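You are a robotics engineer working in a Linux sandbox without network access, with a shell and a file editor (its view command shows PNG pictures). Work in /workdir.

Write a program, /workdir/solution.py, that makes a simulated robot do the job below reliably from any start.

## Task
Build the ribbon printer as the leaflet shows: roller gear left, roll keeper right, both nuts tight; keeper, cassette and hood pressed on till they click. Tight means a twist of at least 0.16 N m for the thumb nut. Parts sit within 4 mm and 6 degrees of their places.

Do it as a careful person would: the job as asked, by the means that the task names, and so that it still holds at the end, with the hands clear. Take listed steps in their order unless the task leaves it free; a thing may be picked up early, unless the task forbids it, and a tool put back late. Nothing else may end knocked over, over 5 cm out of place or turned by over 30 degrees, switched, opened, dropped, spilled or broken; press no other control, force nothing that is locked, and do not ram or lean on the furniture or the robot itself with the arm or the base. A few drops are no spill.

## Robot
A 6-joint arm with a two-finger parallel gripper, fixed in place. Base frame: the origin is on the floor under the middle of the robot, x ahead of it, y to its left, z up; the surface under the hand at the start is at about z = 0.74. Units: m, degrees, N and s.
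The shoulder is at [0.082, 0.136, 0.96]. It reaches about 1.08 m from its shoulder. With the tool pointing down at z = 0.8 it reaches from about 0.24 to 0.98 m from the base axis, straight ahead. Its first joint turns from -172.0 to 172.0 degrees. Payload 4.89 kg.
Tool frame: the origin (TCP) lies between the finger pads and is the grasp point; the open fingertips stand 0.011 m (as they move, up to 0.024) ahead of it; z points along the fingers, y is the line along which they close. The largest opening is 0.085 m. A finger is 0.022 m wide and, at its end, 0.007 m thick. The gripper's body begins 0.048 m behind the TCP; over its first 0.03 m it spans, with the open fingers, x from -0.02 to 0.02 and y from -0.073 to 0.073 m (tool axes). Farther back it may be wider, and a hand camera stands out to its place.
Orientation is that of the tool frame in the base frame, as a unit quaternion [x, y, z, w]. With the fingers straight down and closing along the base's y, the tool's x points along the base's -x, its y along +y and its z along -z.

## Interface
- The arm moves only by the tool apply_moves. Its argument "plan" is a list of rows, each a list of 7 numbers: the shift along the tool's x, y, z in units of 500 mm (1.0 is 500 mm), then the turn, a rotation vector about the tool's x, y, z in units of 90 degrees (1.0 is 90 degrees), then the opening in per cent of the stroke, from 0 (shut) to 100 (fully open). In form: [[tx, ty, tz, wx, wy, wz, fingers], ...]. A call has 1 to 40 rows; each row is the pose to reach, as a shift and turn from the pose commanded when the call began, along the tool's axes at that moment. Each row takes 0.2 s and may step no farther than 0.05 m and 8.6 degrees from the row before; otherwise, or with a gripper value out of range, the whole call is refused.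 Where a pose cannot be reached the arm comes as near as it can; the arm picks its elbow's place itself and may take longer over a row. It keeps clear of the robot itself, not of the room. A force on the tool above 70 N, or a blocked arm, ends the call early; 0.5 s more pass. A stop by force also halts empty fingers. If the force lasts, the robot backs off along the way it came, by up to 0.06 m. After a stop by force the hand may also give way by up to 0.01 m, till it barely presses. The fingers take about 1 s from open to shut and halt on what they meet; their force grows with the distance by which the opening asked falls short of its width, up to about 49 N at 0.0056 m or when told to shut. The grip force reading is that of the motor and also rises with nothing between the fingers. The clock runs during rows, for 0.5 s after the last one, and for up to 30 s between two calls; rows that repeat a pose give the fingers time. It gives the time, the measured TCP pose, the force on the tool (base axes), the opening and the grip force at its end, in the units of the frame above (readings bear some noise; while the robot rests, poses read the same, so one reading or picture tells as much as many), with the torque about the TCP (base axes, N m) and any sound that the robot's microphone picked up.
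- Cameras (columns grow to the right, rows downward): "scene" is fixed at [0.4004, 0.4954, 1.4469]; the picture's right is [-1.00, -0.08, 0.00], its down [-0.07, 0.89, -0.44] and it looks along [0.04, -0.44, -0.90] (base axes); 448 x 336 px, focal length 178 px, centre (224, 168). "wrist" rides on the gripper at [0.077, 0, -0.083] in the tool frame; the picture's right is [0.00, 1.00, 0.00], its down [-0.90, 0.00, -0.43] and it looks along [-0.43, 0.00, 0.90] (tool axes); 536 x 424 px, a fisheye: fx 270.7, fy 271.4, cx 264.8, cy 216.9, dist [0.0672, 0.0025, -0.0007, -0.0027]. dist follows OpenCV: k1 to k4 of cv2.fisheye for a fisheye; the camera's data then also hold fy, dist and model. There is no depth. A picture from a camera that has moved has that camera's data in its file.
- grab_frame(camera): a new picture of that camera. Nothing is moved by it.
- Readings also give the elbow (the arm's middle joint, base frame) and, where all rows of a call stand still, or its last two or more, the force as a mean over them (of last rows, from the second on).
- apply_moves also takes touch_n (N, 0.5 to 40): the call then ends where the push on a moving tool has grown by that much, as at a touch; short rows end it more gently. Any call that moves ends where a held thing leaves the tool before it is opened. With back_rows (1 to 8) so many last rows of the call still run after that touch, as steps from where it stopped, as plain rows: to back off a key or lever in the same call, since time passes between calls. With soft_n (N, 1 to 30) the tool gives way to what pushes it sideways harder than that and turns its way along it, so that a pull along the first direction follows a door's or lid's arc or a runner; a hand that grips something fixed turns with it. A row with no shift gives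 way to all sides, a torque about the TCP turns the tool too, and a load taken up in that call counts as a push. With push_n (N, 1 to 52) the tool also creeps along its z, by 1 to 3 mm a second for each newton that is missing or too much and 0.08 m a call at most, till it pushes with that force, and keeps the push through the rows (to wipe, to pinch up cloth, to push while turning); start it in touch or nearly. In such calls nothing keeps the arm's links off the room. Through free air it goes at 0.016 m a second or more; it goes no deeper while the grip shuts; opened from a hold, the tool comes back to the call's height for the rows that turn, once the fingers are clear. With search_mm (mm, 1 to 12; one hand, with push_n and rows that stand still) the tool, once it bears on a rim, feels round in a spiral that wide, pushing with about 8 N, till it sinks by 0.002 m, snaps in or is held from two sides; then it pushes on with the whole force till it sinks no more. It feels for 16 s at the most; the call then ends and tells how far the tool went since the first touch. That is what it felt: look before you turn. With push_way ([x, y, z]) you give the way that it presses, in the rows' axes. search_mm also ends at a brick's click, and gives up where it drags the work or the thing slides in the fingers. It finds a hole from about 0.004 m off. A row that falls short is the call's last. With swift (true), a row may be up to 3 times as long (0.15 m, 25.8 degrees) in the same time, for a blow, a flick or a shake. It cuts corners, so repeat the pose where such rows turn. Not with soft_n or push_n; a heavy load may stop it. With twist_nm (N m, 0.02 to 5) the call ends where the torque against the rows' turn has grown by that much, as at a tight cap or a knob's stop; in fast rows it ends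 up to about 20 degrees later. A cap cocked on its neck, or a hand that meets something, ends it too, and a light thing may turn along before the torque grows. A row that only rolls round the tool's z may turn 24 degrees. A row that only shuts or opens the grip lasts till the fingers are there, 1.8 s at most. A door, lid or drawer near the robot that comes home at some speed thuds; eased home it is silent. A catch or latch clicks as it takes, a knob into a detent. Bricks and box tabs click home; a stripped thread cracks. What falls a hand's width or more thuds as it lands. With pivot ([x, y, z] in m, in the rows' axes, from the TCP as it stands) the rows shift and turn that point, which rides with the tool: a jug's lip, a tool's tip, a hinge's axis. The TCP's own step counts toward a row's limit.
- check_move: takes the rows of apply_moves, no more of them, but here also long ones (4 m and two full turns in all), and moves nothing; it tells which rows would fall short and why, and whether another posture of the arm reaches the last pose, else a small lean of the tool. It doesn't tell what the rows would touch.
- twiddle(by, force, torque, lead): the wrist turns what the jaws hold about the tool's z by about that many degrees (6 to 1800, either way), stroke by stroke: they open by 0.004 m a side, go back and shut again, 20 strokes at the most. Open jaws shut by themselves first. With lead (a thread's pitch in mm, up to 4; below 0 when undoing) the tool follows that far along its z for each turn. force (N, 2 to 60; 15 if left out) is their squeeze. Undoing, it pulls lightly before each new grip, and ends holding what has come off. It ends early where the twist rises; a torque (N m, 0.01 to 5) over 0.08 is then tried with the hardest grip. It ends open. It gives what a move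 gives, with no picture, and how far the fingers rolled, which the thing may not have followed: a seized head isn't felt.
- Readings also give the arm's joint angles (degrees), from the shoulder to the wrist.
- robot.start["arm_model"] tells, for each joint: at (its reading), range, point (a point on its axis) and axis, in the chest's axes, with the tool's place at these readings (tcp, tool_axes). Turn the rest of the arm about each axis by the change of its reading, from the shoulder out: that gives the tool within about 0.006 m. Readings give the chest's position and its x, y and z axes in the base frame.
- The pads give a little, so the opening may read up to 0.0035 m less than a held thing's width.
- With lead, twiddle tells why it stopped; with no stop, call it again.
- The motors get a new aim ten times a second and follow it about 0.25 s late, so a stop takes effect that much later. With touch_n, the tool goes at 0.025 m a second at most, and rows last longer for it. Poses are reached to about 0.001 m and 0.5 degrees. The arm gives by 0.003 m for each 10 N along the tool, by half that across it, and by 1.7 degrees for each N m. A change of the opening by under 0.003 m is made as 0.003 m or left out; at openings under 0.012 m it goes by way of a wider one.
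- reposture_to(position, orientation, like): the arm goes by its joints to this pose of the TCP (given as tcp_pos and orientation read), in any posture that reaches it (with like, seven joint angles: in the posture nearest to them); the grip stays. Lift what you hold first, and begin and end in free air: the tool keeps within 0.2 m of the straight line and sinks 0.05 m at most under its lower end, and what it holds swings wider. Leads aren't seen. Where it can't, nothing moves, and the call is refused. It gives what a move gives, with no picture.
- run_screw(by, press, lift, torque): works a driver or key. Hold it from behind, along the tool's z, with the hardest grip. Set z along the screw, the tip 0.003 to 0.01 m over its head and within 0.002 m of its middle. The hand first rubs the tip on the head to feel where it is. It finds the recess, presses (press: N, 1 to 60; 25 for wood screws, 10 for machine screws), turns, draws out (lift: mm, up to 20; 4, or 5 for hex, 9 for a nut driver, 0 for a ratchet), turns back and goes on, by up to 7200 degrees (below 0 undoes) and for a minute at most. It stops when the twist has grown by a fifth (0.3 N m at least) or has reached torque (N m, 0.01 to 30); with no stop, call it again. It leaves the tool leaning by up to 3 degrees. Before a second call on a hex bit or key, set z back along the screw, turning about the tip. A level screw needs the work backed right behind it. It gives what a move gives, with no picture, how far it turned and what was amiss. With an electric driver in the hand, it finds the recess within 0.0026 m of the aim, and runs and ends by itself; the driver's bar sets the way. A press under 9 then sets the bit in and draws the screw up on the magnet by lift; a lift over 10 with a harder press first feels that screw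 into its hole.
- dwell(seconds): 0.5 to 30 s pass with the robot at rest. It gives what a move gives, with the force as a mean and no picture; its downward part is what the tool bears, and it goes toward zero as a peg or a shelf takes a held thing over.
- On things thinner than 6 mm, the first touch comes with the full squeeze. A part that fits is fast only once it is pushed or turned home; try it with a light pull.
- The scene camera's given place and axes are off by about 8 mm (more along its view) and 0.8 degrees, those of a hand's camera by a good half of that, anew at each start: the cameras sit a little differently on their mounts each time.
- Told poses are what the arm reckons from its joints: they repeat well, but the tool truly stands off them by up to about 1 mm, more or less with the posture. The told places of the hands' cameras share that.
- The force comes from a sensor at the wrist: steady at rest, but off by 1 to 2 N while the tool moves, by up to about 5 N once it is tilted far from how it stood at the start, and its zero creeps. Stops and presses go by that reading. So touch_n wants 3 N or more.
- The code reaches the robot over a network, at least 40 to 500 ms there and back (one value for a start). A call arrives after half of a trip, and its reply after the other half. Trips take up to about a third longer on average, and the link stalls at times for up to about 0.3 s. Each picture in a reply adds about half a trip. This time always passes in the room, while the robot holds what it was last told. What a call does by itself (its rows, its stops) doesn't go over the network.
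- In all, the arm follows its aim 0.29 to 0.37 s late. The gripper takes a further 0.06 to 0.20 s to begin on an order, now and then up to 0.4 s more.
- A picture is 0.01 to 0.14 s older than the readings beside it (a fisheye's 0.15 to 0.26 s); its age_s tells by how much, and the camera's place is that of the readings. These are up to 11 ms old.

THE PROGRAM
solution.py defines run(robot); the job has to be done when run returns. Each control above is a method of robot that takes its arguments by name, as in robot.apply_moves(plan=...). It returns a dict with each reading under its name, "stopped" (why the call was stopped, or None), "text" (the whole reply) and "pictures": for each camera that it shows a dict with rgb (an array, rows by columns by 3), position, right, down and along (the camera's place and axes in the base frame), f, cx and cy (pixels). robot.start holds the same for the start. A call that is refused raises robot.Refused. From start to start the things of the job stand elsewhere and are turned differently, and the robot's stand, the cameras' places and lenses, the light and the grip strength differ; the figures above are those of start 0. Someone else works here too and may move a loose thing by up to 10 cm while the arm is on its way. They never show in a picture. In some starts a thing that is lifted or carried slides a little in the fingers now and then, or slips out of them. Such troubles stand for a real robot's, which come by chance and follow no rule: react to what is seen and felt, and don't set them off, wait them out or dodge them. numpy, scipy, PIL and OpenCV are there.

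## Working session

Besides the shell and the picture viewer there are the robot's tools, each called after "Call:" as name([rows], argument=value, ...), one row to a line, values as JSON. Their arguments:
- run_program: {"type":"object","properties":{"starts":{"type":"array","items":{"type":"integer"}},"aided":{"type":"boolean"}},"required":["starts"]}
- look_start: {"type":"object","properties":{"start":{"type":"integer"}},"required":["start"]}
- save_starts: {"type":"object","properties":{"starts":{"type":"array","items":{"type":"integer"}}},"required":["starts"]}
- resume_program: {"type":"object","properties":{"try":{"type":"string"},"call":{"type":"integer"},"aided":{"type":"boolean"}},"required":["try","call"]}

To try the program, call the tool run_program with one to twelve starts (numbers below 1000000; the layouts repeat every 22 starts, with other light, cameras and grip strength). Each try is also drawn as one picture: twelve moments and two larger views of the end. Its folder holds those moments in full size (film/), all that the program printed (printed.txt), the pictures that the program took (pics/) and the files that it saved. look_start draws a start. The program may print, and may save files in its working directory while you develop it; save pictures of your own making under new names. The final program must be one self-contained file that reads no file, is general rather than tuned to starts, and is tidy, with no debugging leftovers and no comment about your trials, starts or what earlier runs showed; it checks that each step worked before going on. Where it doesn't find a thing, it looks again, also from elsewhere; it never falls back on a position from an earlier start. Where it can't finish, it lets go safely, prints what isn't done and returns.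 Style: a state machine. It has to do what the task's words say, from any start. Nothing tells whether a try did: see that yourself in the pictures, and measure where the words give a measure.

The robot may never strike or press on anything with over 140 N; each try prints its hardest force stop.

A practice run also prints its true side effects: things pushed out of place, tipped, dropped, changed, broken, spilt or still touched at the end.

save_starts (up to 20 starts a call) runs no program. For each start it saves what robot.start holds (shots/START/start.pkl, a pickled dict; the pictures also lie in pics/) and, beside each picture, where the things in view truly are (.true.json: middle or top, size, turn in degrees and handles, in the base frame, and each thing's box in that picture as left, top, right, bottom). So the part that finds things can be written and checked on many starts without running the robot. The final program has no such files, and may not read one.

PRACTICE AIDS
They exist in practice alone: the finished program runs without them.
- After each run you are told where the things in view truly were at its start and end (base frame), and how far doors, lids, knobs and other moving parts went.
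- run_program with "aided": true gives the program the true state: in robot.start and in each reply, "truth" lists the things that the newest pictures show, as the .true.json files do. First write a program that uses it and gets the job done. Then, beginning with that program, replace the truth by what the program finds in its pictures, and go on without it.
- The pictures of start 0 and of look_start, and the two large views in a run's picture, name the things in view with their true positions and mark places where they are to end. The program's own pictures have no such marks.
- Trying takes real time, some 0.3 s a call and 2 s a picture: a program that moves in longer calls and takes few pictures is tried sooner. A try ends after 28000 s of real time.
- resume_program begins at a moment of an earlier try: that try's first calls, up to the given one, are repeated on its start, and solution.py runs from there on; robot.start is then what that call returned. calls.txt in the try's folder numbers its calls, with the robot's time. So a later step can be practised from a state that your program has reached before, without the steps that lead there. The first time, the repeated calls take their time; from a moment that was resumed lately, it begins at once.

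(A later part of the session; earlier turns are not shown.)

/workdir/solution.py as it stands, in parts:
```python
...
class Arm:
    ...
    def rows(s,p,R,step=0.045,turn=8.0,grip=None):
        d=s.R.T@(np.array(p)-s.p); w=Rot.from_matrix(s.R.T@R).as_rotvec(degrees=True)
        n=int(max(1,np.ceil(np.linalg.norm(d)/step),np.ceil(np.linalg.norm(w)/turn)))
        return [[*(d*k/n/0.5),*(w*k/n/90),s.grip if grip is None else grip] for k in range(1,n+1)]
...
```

View /workdir/out/a.png

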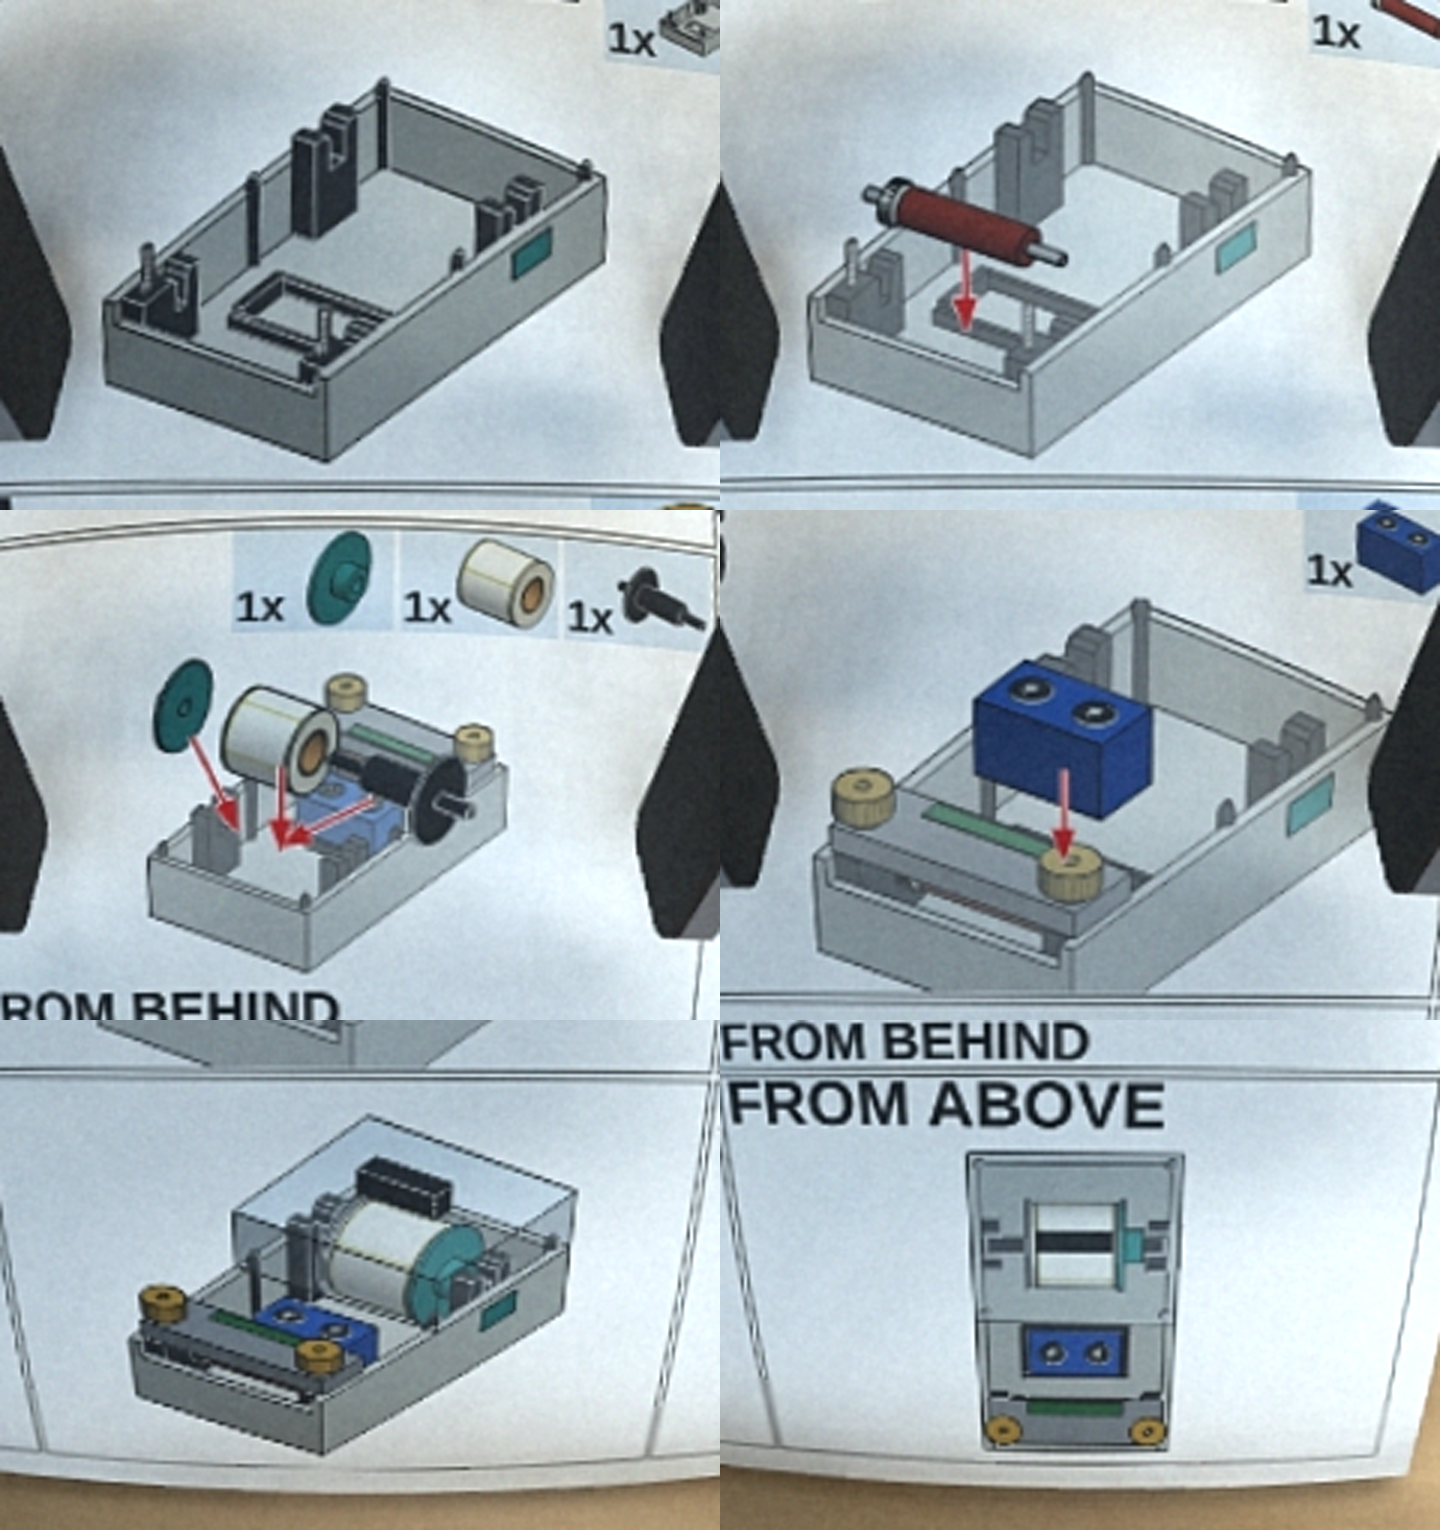

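```bash
cd /workdir; cat > dev/a_head.py <<'E'
import itertools
import math

import cv2
import numpy as np
from scipy import ndimage, optimize
from scipy.spatial.transform import Rotation

MM = 1e-3
UP = np.array([0.0, 0.0, 1.0])


# ---------------------------------------------------------------- geometry

def vec(*values):
    return np.array(values, float)


def unit(v):
    v = np.asarray(v, float)
    return v / (np.linalg.norm(v) + 1e-12)


def heading(degrees):
    return vec(math.cos(math.radians(degrees)), math.sin(math.radians(degrees)), 0)


def bearing(v):
    return math.degrees(math.atan2(v[1], v[0]))


def wrap(degrees, period=360.0):
    return (degrees + period / 2) % period - period / 2


def angle_between(a, b):
    return math.degrees(math.acos(np.clip(unit(a) @ unit(b), -1, 1)))


def rotation(rotvec):
    return cv2.Rodrigues(np.asarray(rotvec, float))[0]


def turn(axis, degrees):
    return rotation(unit(axis) * math.radians(degrees))


def rotvec_of(R):
    return Rotation.from_matrix(R).as_rotvec()


def pose(R=None, p=(0, 0, 0)):
    T = np.eye(4)
    if R is not None:
        T[:3, :3] = R
    T[:3, 3] = p
    return T


def inverse(T):
    return pose(T[:3, :3].T, -T[:3, :3].T @ T[:3, 3])


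def apply(T, points):
    return np.asarray(points, float) @ T[:3, :3].T + T[:3, 3]


def shifted(T, offset):
    return pose(T[:3, :3], T[:3, 3] + offset)


def flat_pose(p, yaw):
    return pose(turn(UP, yaw), p)


def tool_axes(along, closing):
    """Tool orientation from the way the fingers point and the line on which they close."""
    z = unit(along)
    y = unit(closing - z * (z @ closing))
    return np.column_stack([np.cross(y, z), y, z])


def tool_down(camera_side):
    """Fingers straight down, with the hand camera standing out toward this bearing."""
    return tool_axes(-UP, heading(camera_side - 90))
E
cat > dev/b_kin.py <<'E'


# ---------------------------------------------------------------- the arm

class Kinematics:
    """Closed-form model of the arm (three parallel joints and an offset wrist), in its start posture."""

    def __init__(self, start):
        model = start["arm_model"]
        chest = pose(np.array(start["chest axes"]).T, start["chest position"])
        self.used = [i for i, a in enumerate(model["axis"]) if np.linalg.norm(a) > 0.5]
        self.q0 = np.array(model["at"])[self.used]
        self.range = np.array(model["range"])[self.used]
        self.points = apply(chest, model["point"])[self.used]
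        self.axes = np.array([unit(chest[:3, :3] @ model["axis"][i]) for i in self.used])
        self.tool0 = chest @ pose(Rotation.from_matrix(np.array(model["tool_axes"]).T).as_matrix(), model["tcp"])
        self.base = self.points[0]
        side = self.axes[1]
        out = np.cross(side, UP)
        plane = np.array([[(p - self.base) @ out, p[2]] for p in self.points])
        self.shoulder = plane[1]
        self.upper = np.linalg.norm(plane[2] - plane[1])
        self.fore = np.linalg.norm(plane[3] - plane[2])
        self.hand = (self.tool0[:3, 3] - self.points[4]) @ self.tool0[:3, 2]
        wrist = self.tool0[:3, 3] - self.hand * self.tool0[:3, 2]
        self.offset = (wrist - self.base) @ side
        self.link = (wrist - self.points[3]) @ unit(np.cross(self.tool0[:3, 2], side))
        self.zero = self._angles(self.tool0)
        self.sense = np.sign([self.axes[0] @ UP, 1, self.axes[2] @ side, self.axes[3] @ side,
                              self.axes[4] @ np.cross(side, self.tool0[:3, 2]), self.axes[5] @ self.tool0[:3, 2]])

    def _angles(self, T):
        z = T[:3, 2]
        wrist = T[:3, 3] - self.hand * z
        arm = wrist - self.base
        radius = math.hypot(arm[0], arm[1])
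        if radius < abs(self.offset) + 0.08:
            return None
        pan = bearing(arm) - math.degrees(math.asin(self.offset / radius))
        out, side = heading(pan), heading(pan + 90)
        link = unit(np.cross(z, side))
        joint = wrist - self.link * link
        d = vec((joint - self.base) @ out, joint[2]) - self.shoulder
        bend = (d @ d - self.upper ** 2 - self.fore ** 2) / (2 * self.upper * self.fore)
        if abs(bend) >= 1:
            return None
        elbow = math.acos(bend)
        lift = math.atan2(d[0], d[1]) - math.atan2(self.fore * math.sin(elbow), self.upper + self.fore * bend)
        pitch = math.atan2(link @ out, link[2]) - lift - elbow
        roll = math.atan2(np.cross(link, T[:3, 0]) @ z, link @ T[:3, 0])
        return vec(pan, *np.degrees([lift, elbow, pitch]), angle_between(side, z), math.degrees(roll))

    def joints(self, T):
        """Joint angles that give this tool pose, or None."""
        angles = self._angles(T)
        if angles is None:
            return None
        middle = self.range.mean(axis=1)
        return middle + wrap(self.q0 + self.sense * (angles - self.zero) - middle)

    def margin(self, T):
        """Degrees left to the nearest joint limit or singular posture (below 0: out of reach)."""
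        q = self.joints(T)
        if q is None:
            return -90.0
        limits = min((q - self.range[:, 0]).min(), (self.range[:, 1] - q).min())
        return min(limits, abs(wrap(q[4], 180)) - 15, q[2] - 8)

    def links(self, q):
        """The tool pose and a point on each joint's axis at these joint angles."""
        T, points = np.eye(4), []
        for axis, point, change in zip(self.axes, self.points, q - self.q0):
            points.append(apply(T, point))
            R = turn(axis, change)
            T = T @ pose(R, point - R @ point)
        return T @ self.tool0, np.array(points)
E
cat > tools/t_kin.py <<'E'
import pickle
exec(open('dev/a_head.py').read()+open('dev/b_kin.py').read())
rng=np.random.default_rng(0)
for s in (0,1,5,14):
    st=pickle.load(open(f'shots/{s}/start.pkl','rb')); k=Kinematics(st)
    print(k.base,k.shoulder,k.upper,k.fore,k.hand,k.offset,k.link,k.sense,k.zero,k.q0)
    e=[]
    for i in range(200):
        q=k.q0+rng.uniform(-1,1,6)*[60,20,30,50,50,100]
        T,_=k.links(q); q2=k.joints(T)
        if q2 is not None: e.append(np.abs(wrap(q-q2)).max())
    print(np.percentile(e,[50,90,100]))
k=Kinematics(pickle.load(open(f'shots/13/start.pkl','rb')))
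print(k.joints(pose(Rotation.from_quat([0.735, -0.659, -0.119, -0.104]).as_matrix(),[0.529, 0.7055, 1.0192])))
print(tool_down(180))
E
python3 tools/t_kin.py
```

```text
[ 6.000e-02 -2.000e-04  9.599e-01] [-3.15685073e-05  9.59900000e-01] 0.425031083959858 0.3921005960559775 0.24201309485710723 0.13400581843572776 0.09999550759422596 [ 1.  1.  1. -1.  1.  1.] [ -9.22967418  13.6078156   96.25131298 -19.86662246  90.01039144
 170.76459557] [ -9.23  13.61  96.25 109.86  90.01  -9.24]
[0.00816811 0.01640439 0.02776157]
[0.0599 0.     0.96  ] [2.75997592e-06 9.60000000e-01] 0.4249551824112883 0.3920436327720202 0.24206595777213272 0.13396093984662105 0.0999417391562522 [ 1.  1.  1. -1.  1.  1.] [  56.88678013    3.18202083   99.30993068  -12.5297089    90.0369427
 -123.07885459] [ 56.89   3.19  99.31 102.54  90.04  56.92]
[0.00518969 0.00929445 0.01494519]
[0.0601 0.     0.9599] [3.71405608e-05 9.59900000e-01] 0.4249686035893198 0.39198460376242156 0.24199407878892806 0.13393493579868382 0.09999065626396239 [ 1.  1.  1. -1.  1.  1.] [-61.69225912 -12.80478193 110.00055416  -7.19231867  89.94605776
 118.37649414] [-61.7  -12.8  110.    97.19  89.94 -61.63]
[0.00387835 0.00653708 0.00854284]
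[ 6.000e-02 -1.000e-04  9.601e-01] [5.0712012e-05 9.6010000e-01] 0.4250174563873653 0.3920227671143824 0.24208887685677846 0.13402139247752431 0.10000566797612188 [ 1.  1.  1. -1.  1.  1.] [-86.69780431  -0.51929364 100.95382633 -10.42815422  90.01111105
  93.28500758] [-86.7   -0.51 100.95 100.43  90.01 -86.72]
[0.00369532 0.00703345 0.01002858]
[ 43.12137741  43.35194706  52.34851446 106.65685487  75.39684064
 -51.73627876]
[[-1.000000e+00  6.123234e-17 -0.000000e+00]
 [ 6.123234e-17  1.000000e+00 -0.000000e+00]
 [ 0.000000e+00  0.000000e+00 -1.000000e+00]]
```

```bash
cd /workdir; cat > dev/x_arm.py <<'E'

import pickle
CAMP=np.array([0.077,0,-0.083]); CAMR=np.column_stack([[0,1,0],unit([-0.9027,0,-0.4301]),unit([-0.4301,0,0.9027])])
def view_pose(target,side,lean,dist):
    """camera on the given side of the target, looking at it `lean` degrees off the vertical"""
    al=-UP*math.cos(math.radians(lean))-heading(side)*math.sin(math.radians(lean))
    eye=np.array(target)-al*dist
    right=heading(side-90); Rc=np.column_stack([right,np.cross(al,right),al]); R=Rc@CAMR.T
    return pose(R,eye-R@CAMP)
class XArm:
    def __init__(s,robot,st=None):
        s.r=robot; s.k=Kinematics(st or robot.start); s.take(robot.start); s.grip=min(100,s.o['gripper_width']/0.085*100); s.shots=[]
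    def take(s,o):
        s.o=o; s.T=pose(Rotation.from_quat(o['orientation']).as_matrix(),o['tcp_pos']); s.q=np.array(o['joint angles'])[s.k.used]; return o
    def send(s,poses,grip=None,**kw):
        for i in range(0,len(poses),40):
            Ti=inverse(s.T); rows=[]
            for T in poses[i:i+40]:
                D=Ti@T; rows.append([float(v) for v in (*(D[:3,3]/0.5),*(np.degrees(rotvec_of(D[:3,:3]))/90),s.grip)])
            o=s.take(s.r.apply_moves(plan=rows,**kw))
            if o['stopped']: break
        return o
    def line(s,T,step=0.04,ang=7.5,hold=0,**kw):
        d=T[:3,3]-s.T[:3,3]; w=rotvec_of(s.T[:3,:3].T@T[:3,:3])
        n=int(max(1,np.ceil(np.linalg.norm(d)/step),np.ceil(np.degrees(np.linalg.norm(w))/ang)))
        return s.send([pose(s.T[:3,:3]@rotation(w*k/n),s.T[:3,3]+d*k/n) for k in range(1,n+1)]+[T]*hold,**kw)
    def travel(s,T):
        q1=s.k.joints(T); q0=s.q
        if q1 is None: print('unreachable'); return None
        n=int(max(1,np.ceil(np.linalg.norm(T[:3,3]-s.T[:3,3])/0.04)))
        while True:
            P=[pose(s.k.links(q0+(q1-q0)*k/n)[0][:3,:3],s.T[:3,3]+(T[:3,3]-s.T[:3,3])*k/n) for k in range(1,n)]+[T]
            if max(np.degrees(np.linalg.norm(rotvec_of(a[:3,:3].T@b[:3,:3]))) for a,b in zip([s.T]+P,P))<7.8: break
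            n+=1
        for i in range(0,len(P),20): o=s.send(P[i:i+20])
        return o
    def hop(s,T,z):
        if s.T[2,3]<z-1e-3: s.line(shifted(s.T,UP*(z-s.T[2,3])))
        if T[2,3]<z-1e-3:
            s.travel(shifted(T,UP*(z-T[2,3]))); return s.line(T)
        return s.travel(T)
    def set_grip(s,w,**kw):
        s.grip=float(np.clip(w/0.085*100,0,100))
        return s.take(s.r.apply_moves(plan=[[0,0,0,0,0,0,s.grip]],**kw))
    def shot(s,name,cam='wrist'):
        o=s.r.grab_frame(camera=cam)
        s.shots.append(dict(name=name,pic=o['pictures'][cam],truth=o.get('truth'),T=s.T,w=s.o['gripper_width'],q=s.q,keys=list(o.keys())))
        return o['pictures'][cam]
    def save(s):
        pickle.dump(s.shots,open('shots.pkl','wb'))
    def say(s,tag=''):
        o=s.o; print(tag,'t',o['t'],np.round(s.T[:3,3]*1000,1),'F',o['ft_force'],'M',o['wrist_torque'],'w',o['gripper_width'],o['gripper_force'],o['stopped'],o.get('sound'))
E
cat > dev/ex2.py <<'E'
def run(robot):
    a=XArm(robot); tr={t['name']:t for t in robot.start['truth']}
    for name,z,dist in [('printer body',0.77,0.21),('platen roller',0.759,0.145),('print head',0.747,0.14),('ribbon cassette',0.76,0.135),('roll hood',0.775,0.16),('thumb nut',0.75,0.125),('roll keeper',0.75,0.13),('blank label roll',0.775,0.14),('roll spindle',0.80,0.17),('spindle block',0.765,0.14)]:
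        t=tr[name]; c=np.array([*t['centre'][:2],z])
        views=[(0,25),(90,25),(180,25),(270,25),(180,55),(270,55),(90,55),(0,55)] if name in('printer body','roll hood','platen roller') else [(0,20),(90,50),(180,20),(270,50)]
        for side,lean in views:
            T=view_pose(c,t['yaw']+side,lean,dist)
            if a.k.margin(T)<2 or a.k.margin(shifted(T,UP*(0.9-T[2,3])))<2: print('skip',name,side,lean); continue
            if lean>30 and heading(t['yaw']+side)[1]<-0.5 and c[1]>0.6: print('skip leaflet',name,side,lean); continue
            if name=='blank label roll' and lean<30 and heading(t['yaw']+side)[1]>0.5: continue
            a.hop(T,0.9); a.shot(name)
            if a.o['stopped']: a.say(name)
    a.save()
E
cat dev/a_head.py dev/b_kin.py dev/x_arm.py dev/ex2.py > solution.py
```

```text
(no output)
```

Call:
run_program(starts=[1], aided=true)

```text
start 1: the program ran to its end; ended at 319 s after 173 calls; force stops 0; side effects: none; picture: runs/005_start1/film.png
truly, at the start (base frame, m): printer body middle [0.487, 0.654, 0.774], turned 9.0 degrees; roll spindle middle [0.295, 0.474, 0.792], turned 135.0 degrees; blank label roll middle [0.174, 0.784, 0.764], turned -39.0 degrees; platen roller middle [0.337, 0.595, 0.759], turned 23.0 degrees; print head middle [0.627, 0.461, 0.745], turned 142.0 degrees; roll keeper middle [0.203, 0.617, 0.747], turned 125.0 degrees; ribbon cassette middle [0.397, 0.486, 0.756], turned 17.0 degrees; roll hood middle [0.694, 0.63, 0.764], turned 153.0 degrees; thumb nut middle [0.76, 0.465, 0.747], turned -164.0 degrees; thumb nut middle [0.764, 0.516, 0.747], turned -41.0 degrees; roller rest middle [0.337, 0.596, 0.751], turned 23.0 degrees; spindle block middle [0.32, 0.71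, 0.754], turned 0.0 degrees
truly, at the end (base frame, m): printer body middle [0.487, 0.654, 0.774], turned 9.0 degrees; roll spindle middle [0.295, 0.474, 0.792], turned 135.0 degrees; blank label roll middle [0.174, 0.784, 0.764], turned -39.0 degrees; platen roller middle [0.337, 0.595, 0.759], turned 23.0 degrees; print head middle [0.627, 0.461, 0.745], turned 142.0 degrees; roll keeper middle [0.203, 0.617, 0.747], turned 125.0 degrees; ribbon cassette middle [0.397, 0.486, 0.756], turned 17.0 degrees; roll hood middle [0.694, 0.63, 0.764], turned 153.0 degrees; thumb nut middle [0.76, 0.465, 0.747], turned -164.0 degrees; thumb nut middle [0.764, 0.516, 0.747], turned -41.0 degrees; spindle block middle [0.32, 0.71, 0.754], turned 0.0 degrees; roller rest middle [0.337, 0.596, 0.751], turned 23.0 degrees; leaflet middle [0.475, 0.91, 0.873], turned 2.0 degrees
skip leaflet printer body 270 55
skip printer body 90 55
skip printer body 0 55
skip roll hood 90 25
skip roll hood 180 55
skip roll hood 270 55
skip leaflet roll hood 90 55
skip thumb nut 90 50
skip leaflet roll keeper 90 50
skip leaflet blank label roll 270 50
skip roll spindle 270 50
skip leaflet spindle block 270 50
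```

```bash
cd /workdir; cat > tools/mont.py <<'E'
import pickle,cv2,numpy as np,sys
def grid(ims,cols):
    ims=list(ims)
    while len(ims)%cols: ims.append(np.zeros_like(ims[0]))
    return np.vstack([np.hstack(ims[i:i+cols]) for i in range(0,len(ims),cols)])
def lab(im,t):
    im=np.ascontiguousarray(im); cv2.putText(im,str(t),(4,18),0,0.6,(0,255,255),2); return im
E
python3 - <<'E'
import sys; sys.path.insert(0,'tools')
from mont import *
S=pickle.load(open('runs/005_start1/shots.pkl','rb'))
print([(i,s['name']) for i,s in enumerate(S)], S[0]['keys'])
ims=[lab(cv2.resize(s['pic']['rgb'][30:380,70:470,::-1],None,fx=2,fy=2,interpolation=cv2.INTER_CUBIC),i) for i,s in enumerate(S) if s['name']=='printer body']
cv2.imwrite('out/a.png',grid(ims[:4],2))
E
```

```text
[(0, 'printer body'), (1, 'printer body'), (2, 'printer body'), (3, 'printer body'), (4, 'printer body'), (5, 'platen roller'), (6, 'platen roller'), (7, 'platen roller'), (8, 'platen roller'), (9, 'platen roller'), (10, 'platen roller'), (11, 'platen roller'), (12, 'platen roller'), (13, 'print head'), (14, 'print head'), (15, 'print head'), (16, 'print head'), (17, 'ribbon cassette'), (18, 'ribbon cassette'), (19, 'ribbon cassette'), (20, 'ribbon cassette'), (21, 'roll hood'), (22, 'roll hood'), (23, 'roll hood'), (24, 'roll hood'), (25, 'thumb nut'), (26, 'thumb nut'), (27, 'thumb nut'), (28, 'roll keeper'), (29, 'roll keeper'), (30, 'roll keeper'), (31, 'blank label roll'), (32, 'blank label roll'), (33, 'roll spindle'), (34, 'roll spindle'), (35, 'roll spindle'), (36, 'spindle block'), (37, 'spindle block'), (38, 'spindle block')] ['stopped', 'text', 'taken', 'truth', 'pictures']
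```

View /workdir/out/a.png

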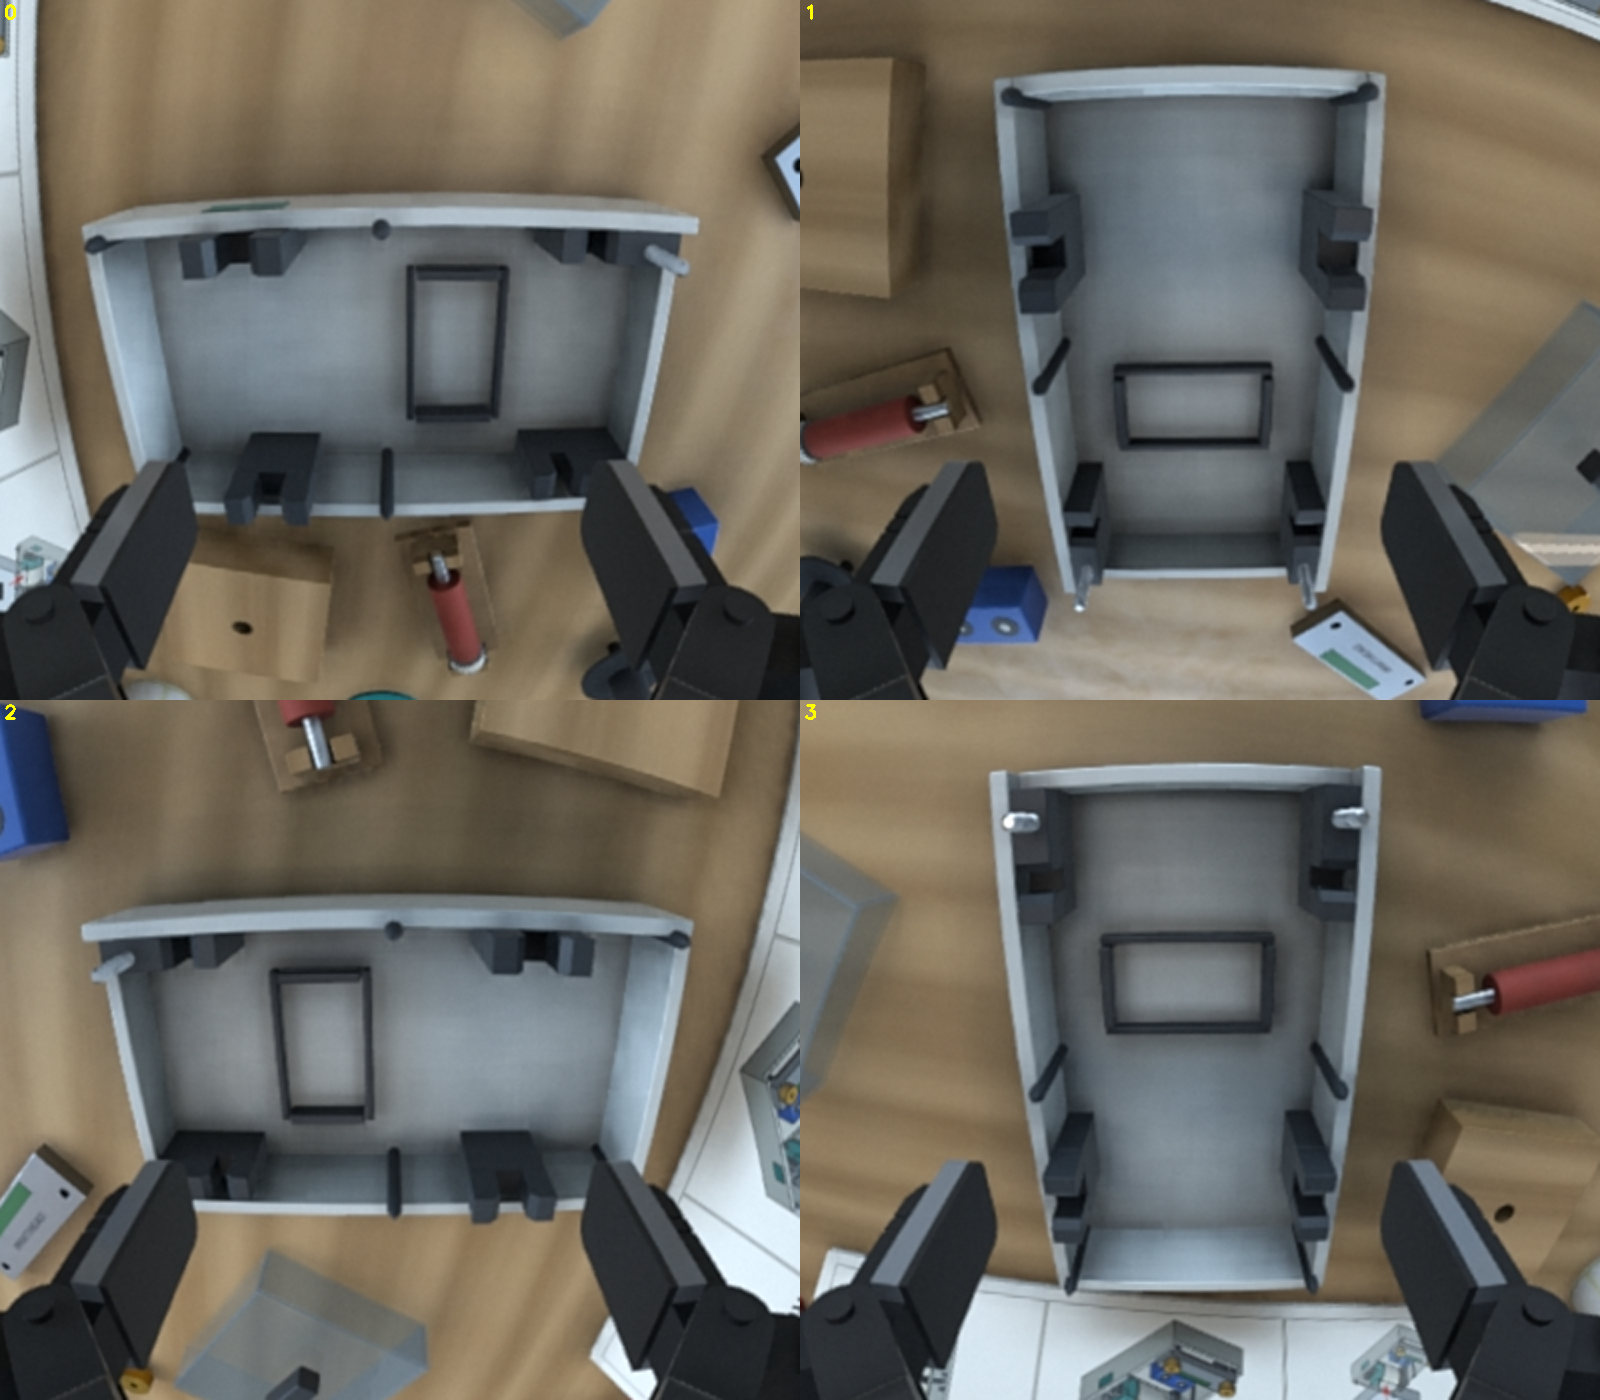

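```bash
cd /workdir; python3 - <<'E'
import sys; sys.path.insert(0,'tools')
from mont import *
S=pickle.load(open('runs/005_start1/shots.pkl','rb'))
def c(i,h=135,k=2): return lab(cv2.resize(S[i]['pic']['rgb'][217-h:217+h,265-h:265+h,::-1],None,fx=k,fy=k,interpolation=cv2.INTER_CUBIC),i)
cv2.imwrite('out/a.png',grid([c(i) for i in (6,8,10,11,13,14,16,17,18)],3))
cv2.imwrite('out/b.png',grid([c(i,150,1.8) for i in (21,22,23,24,33,34,35,31,32)],3))
cv2.imwrite('out/c.png',grid([c(i,90,3) for i in (25,26,28,29,30,36)],3))
E
```

```text
(no output)
```

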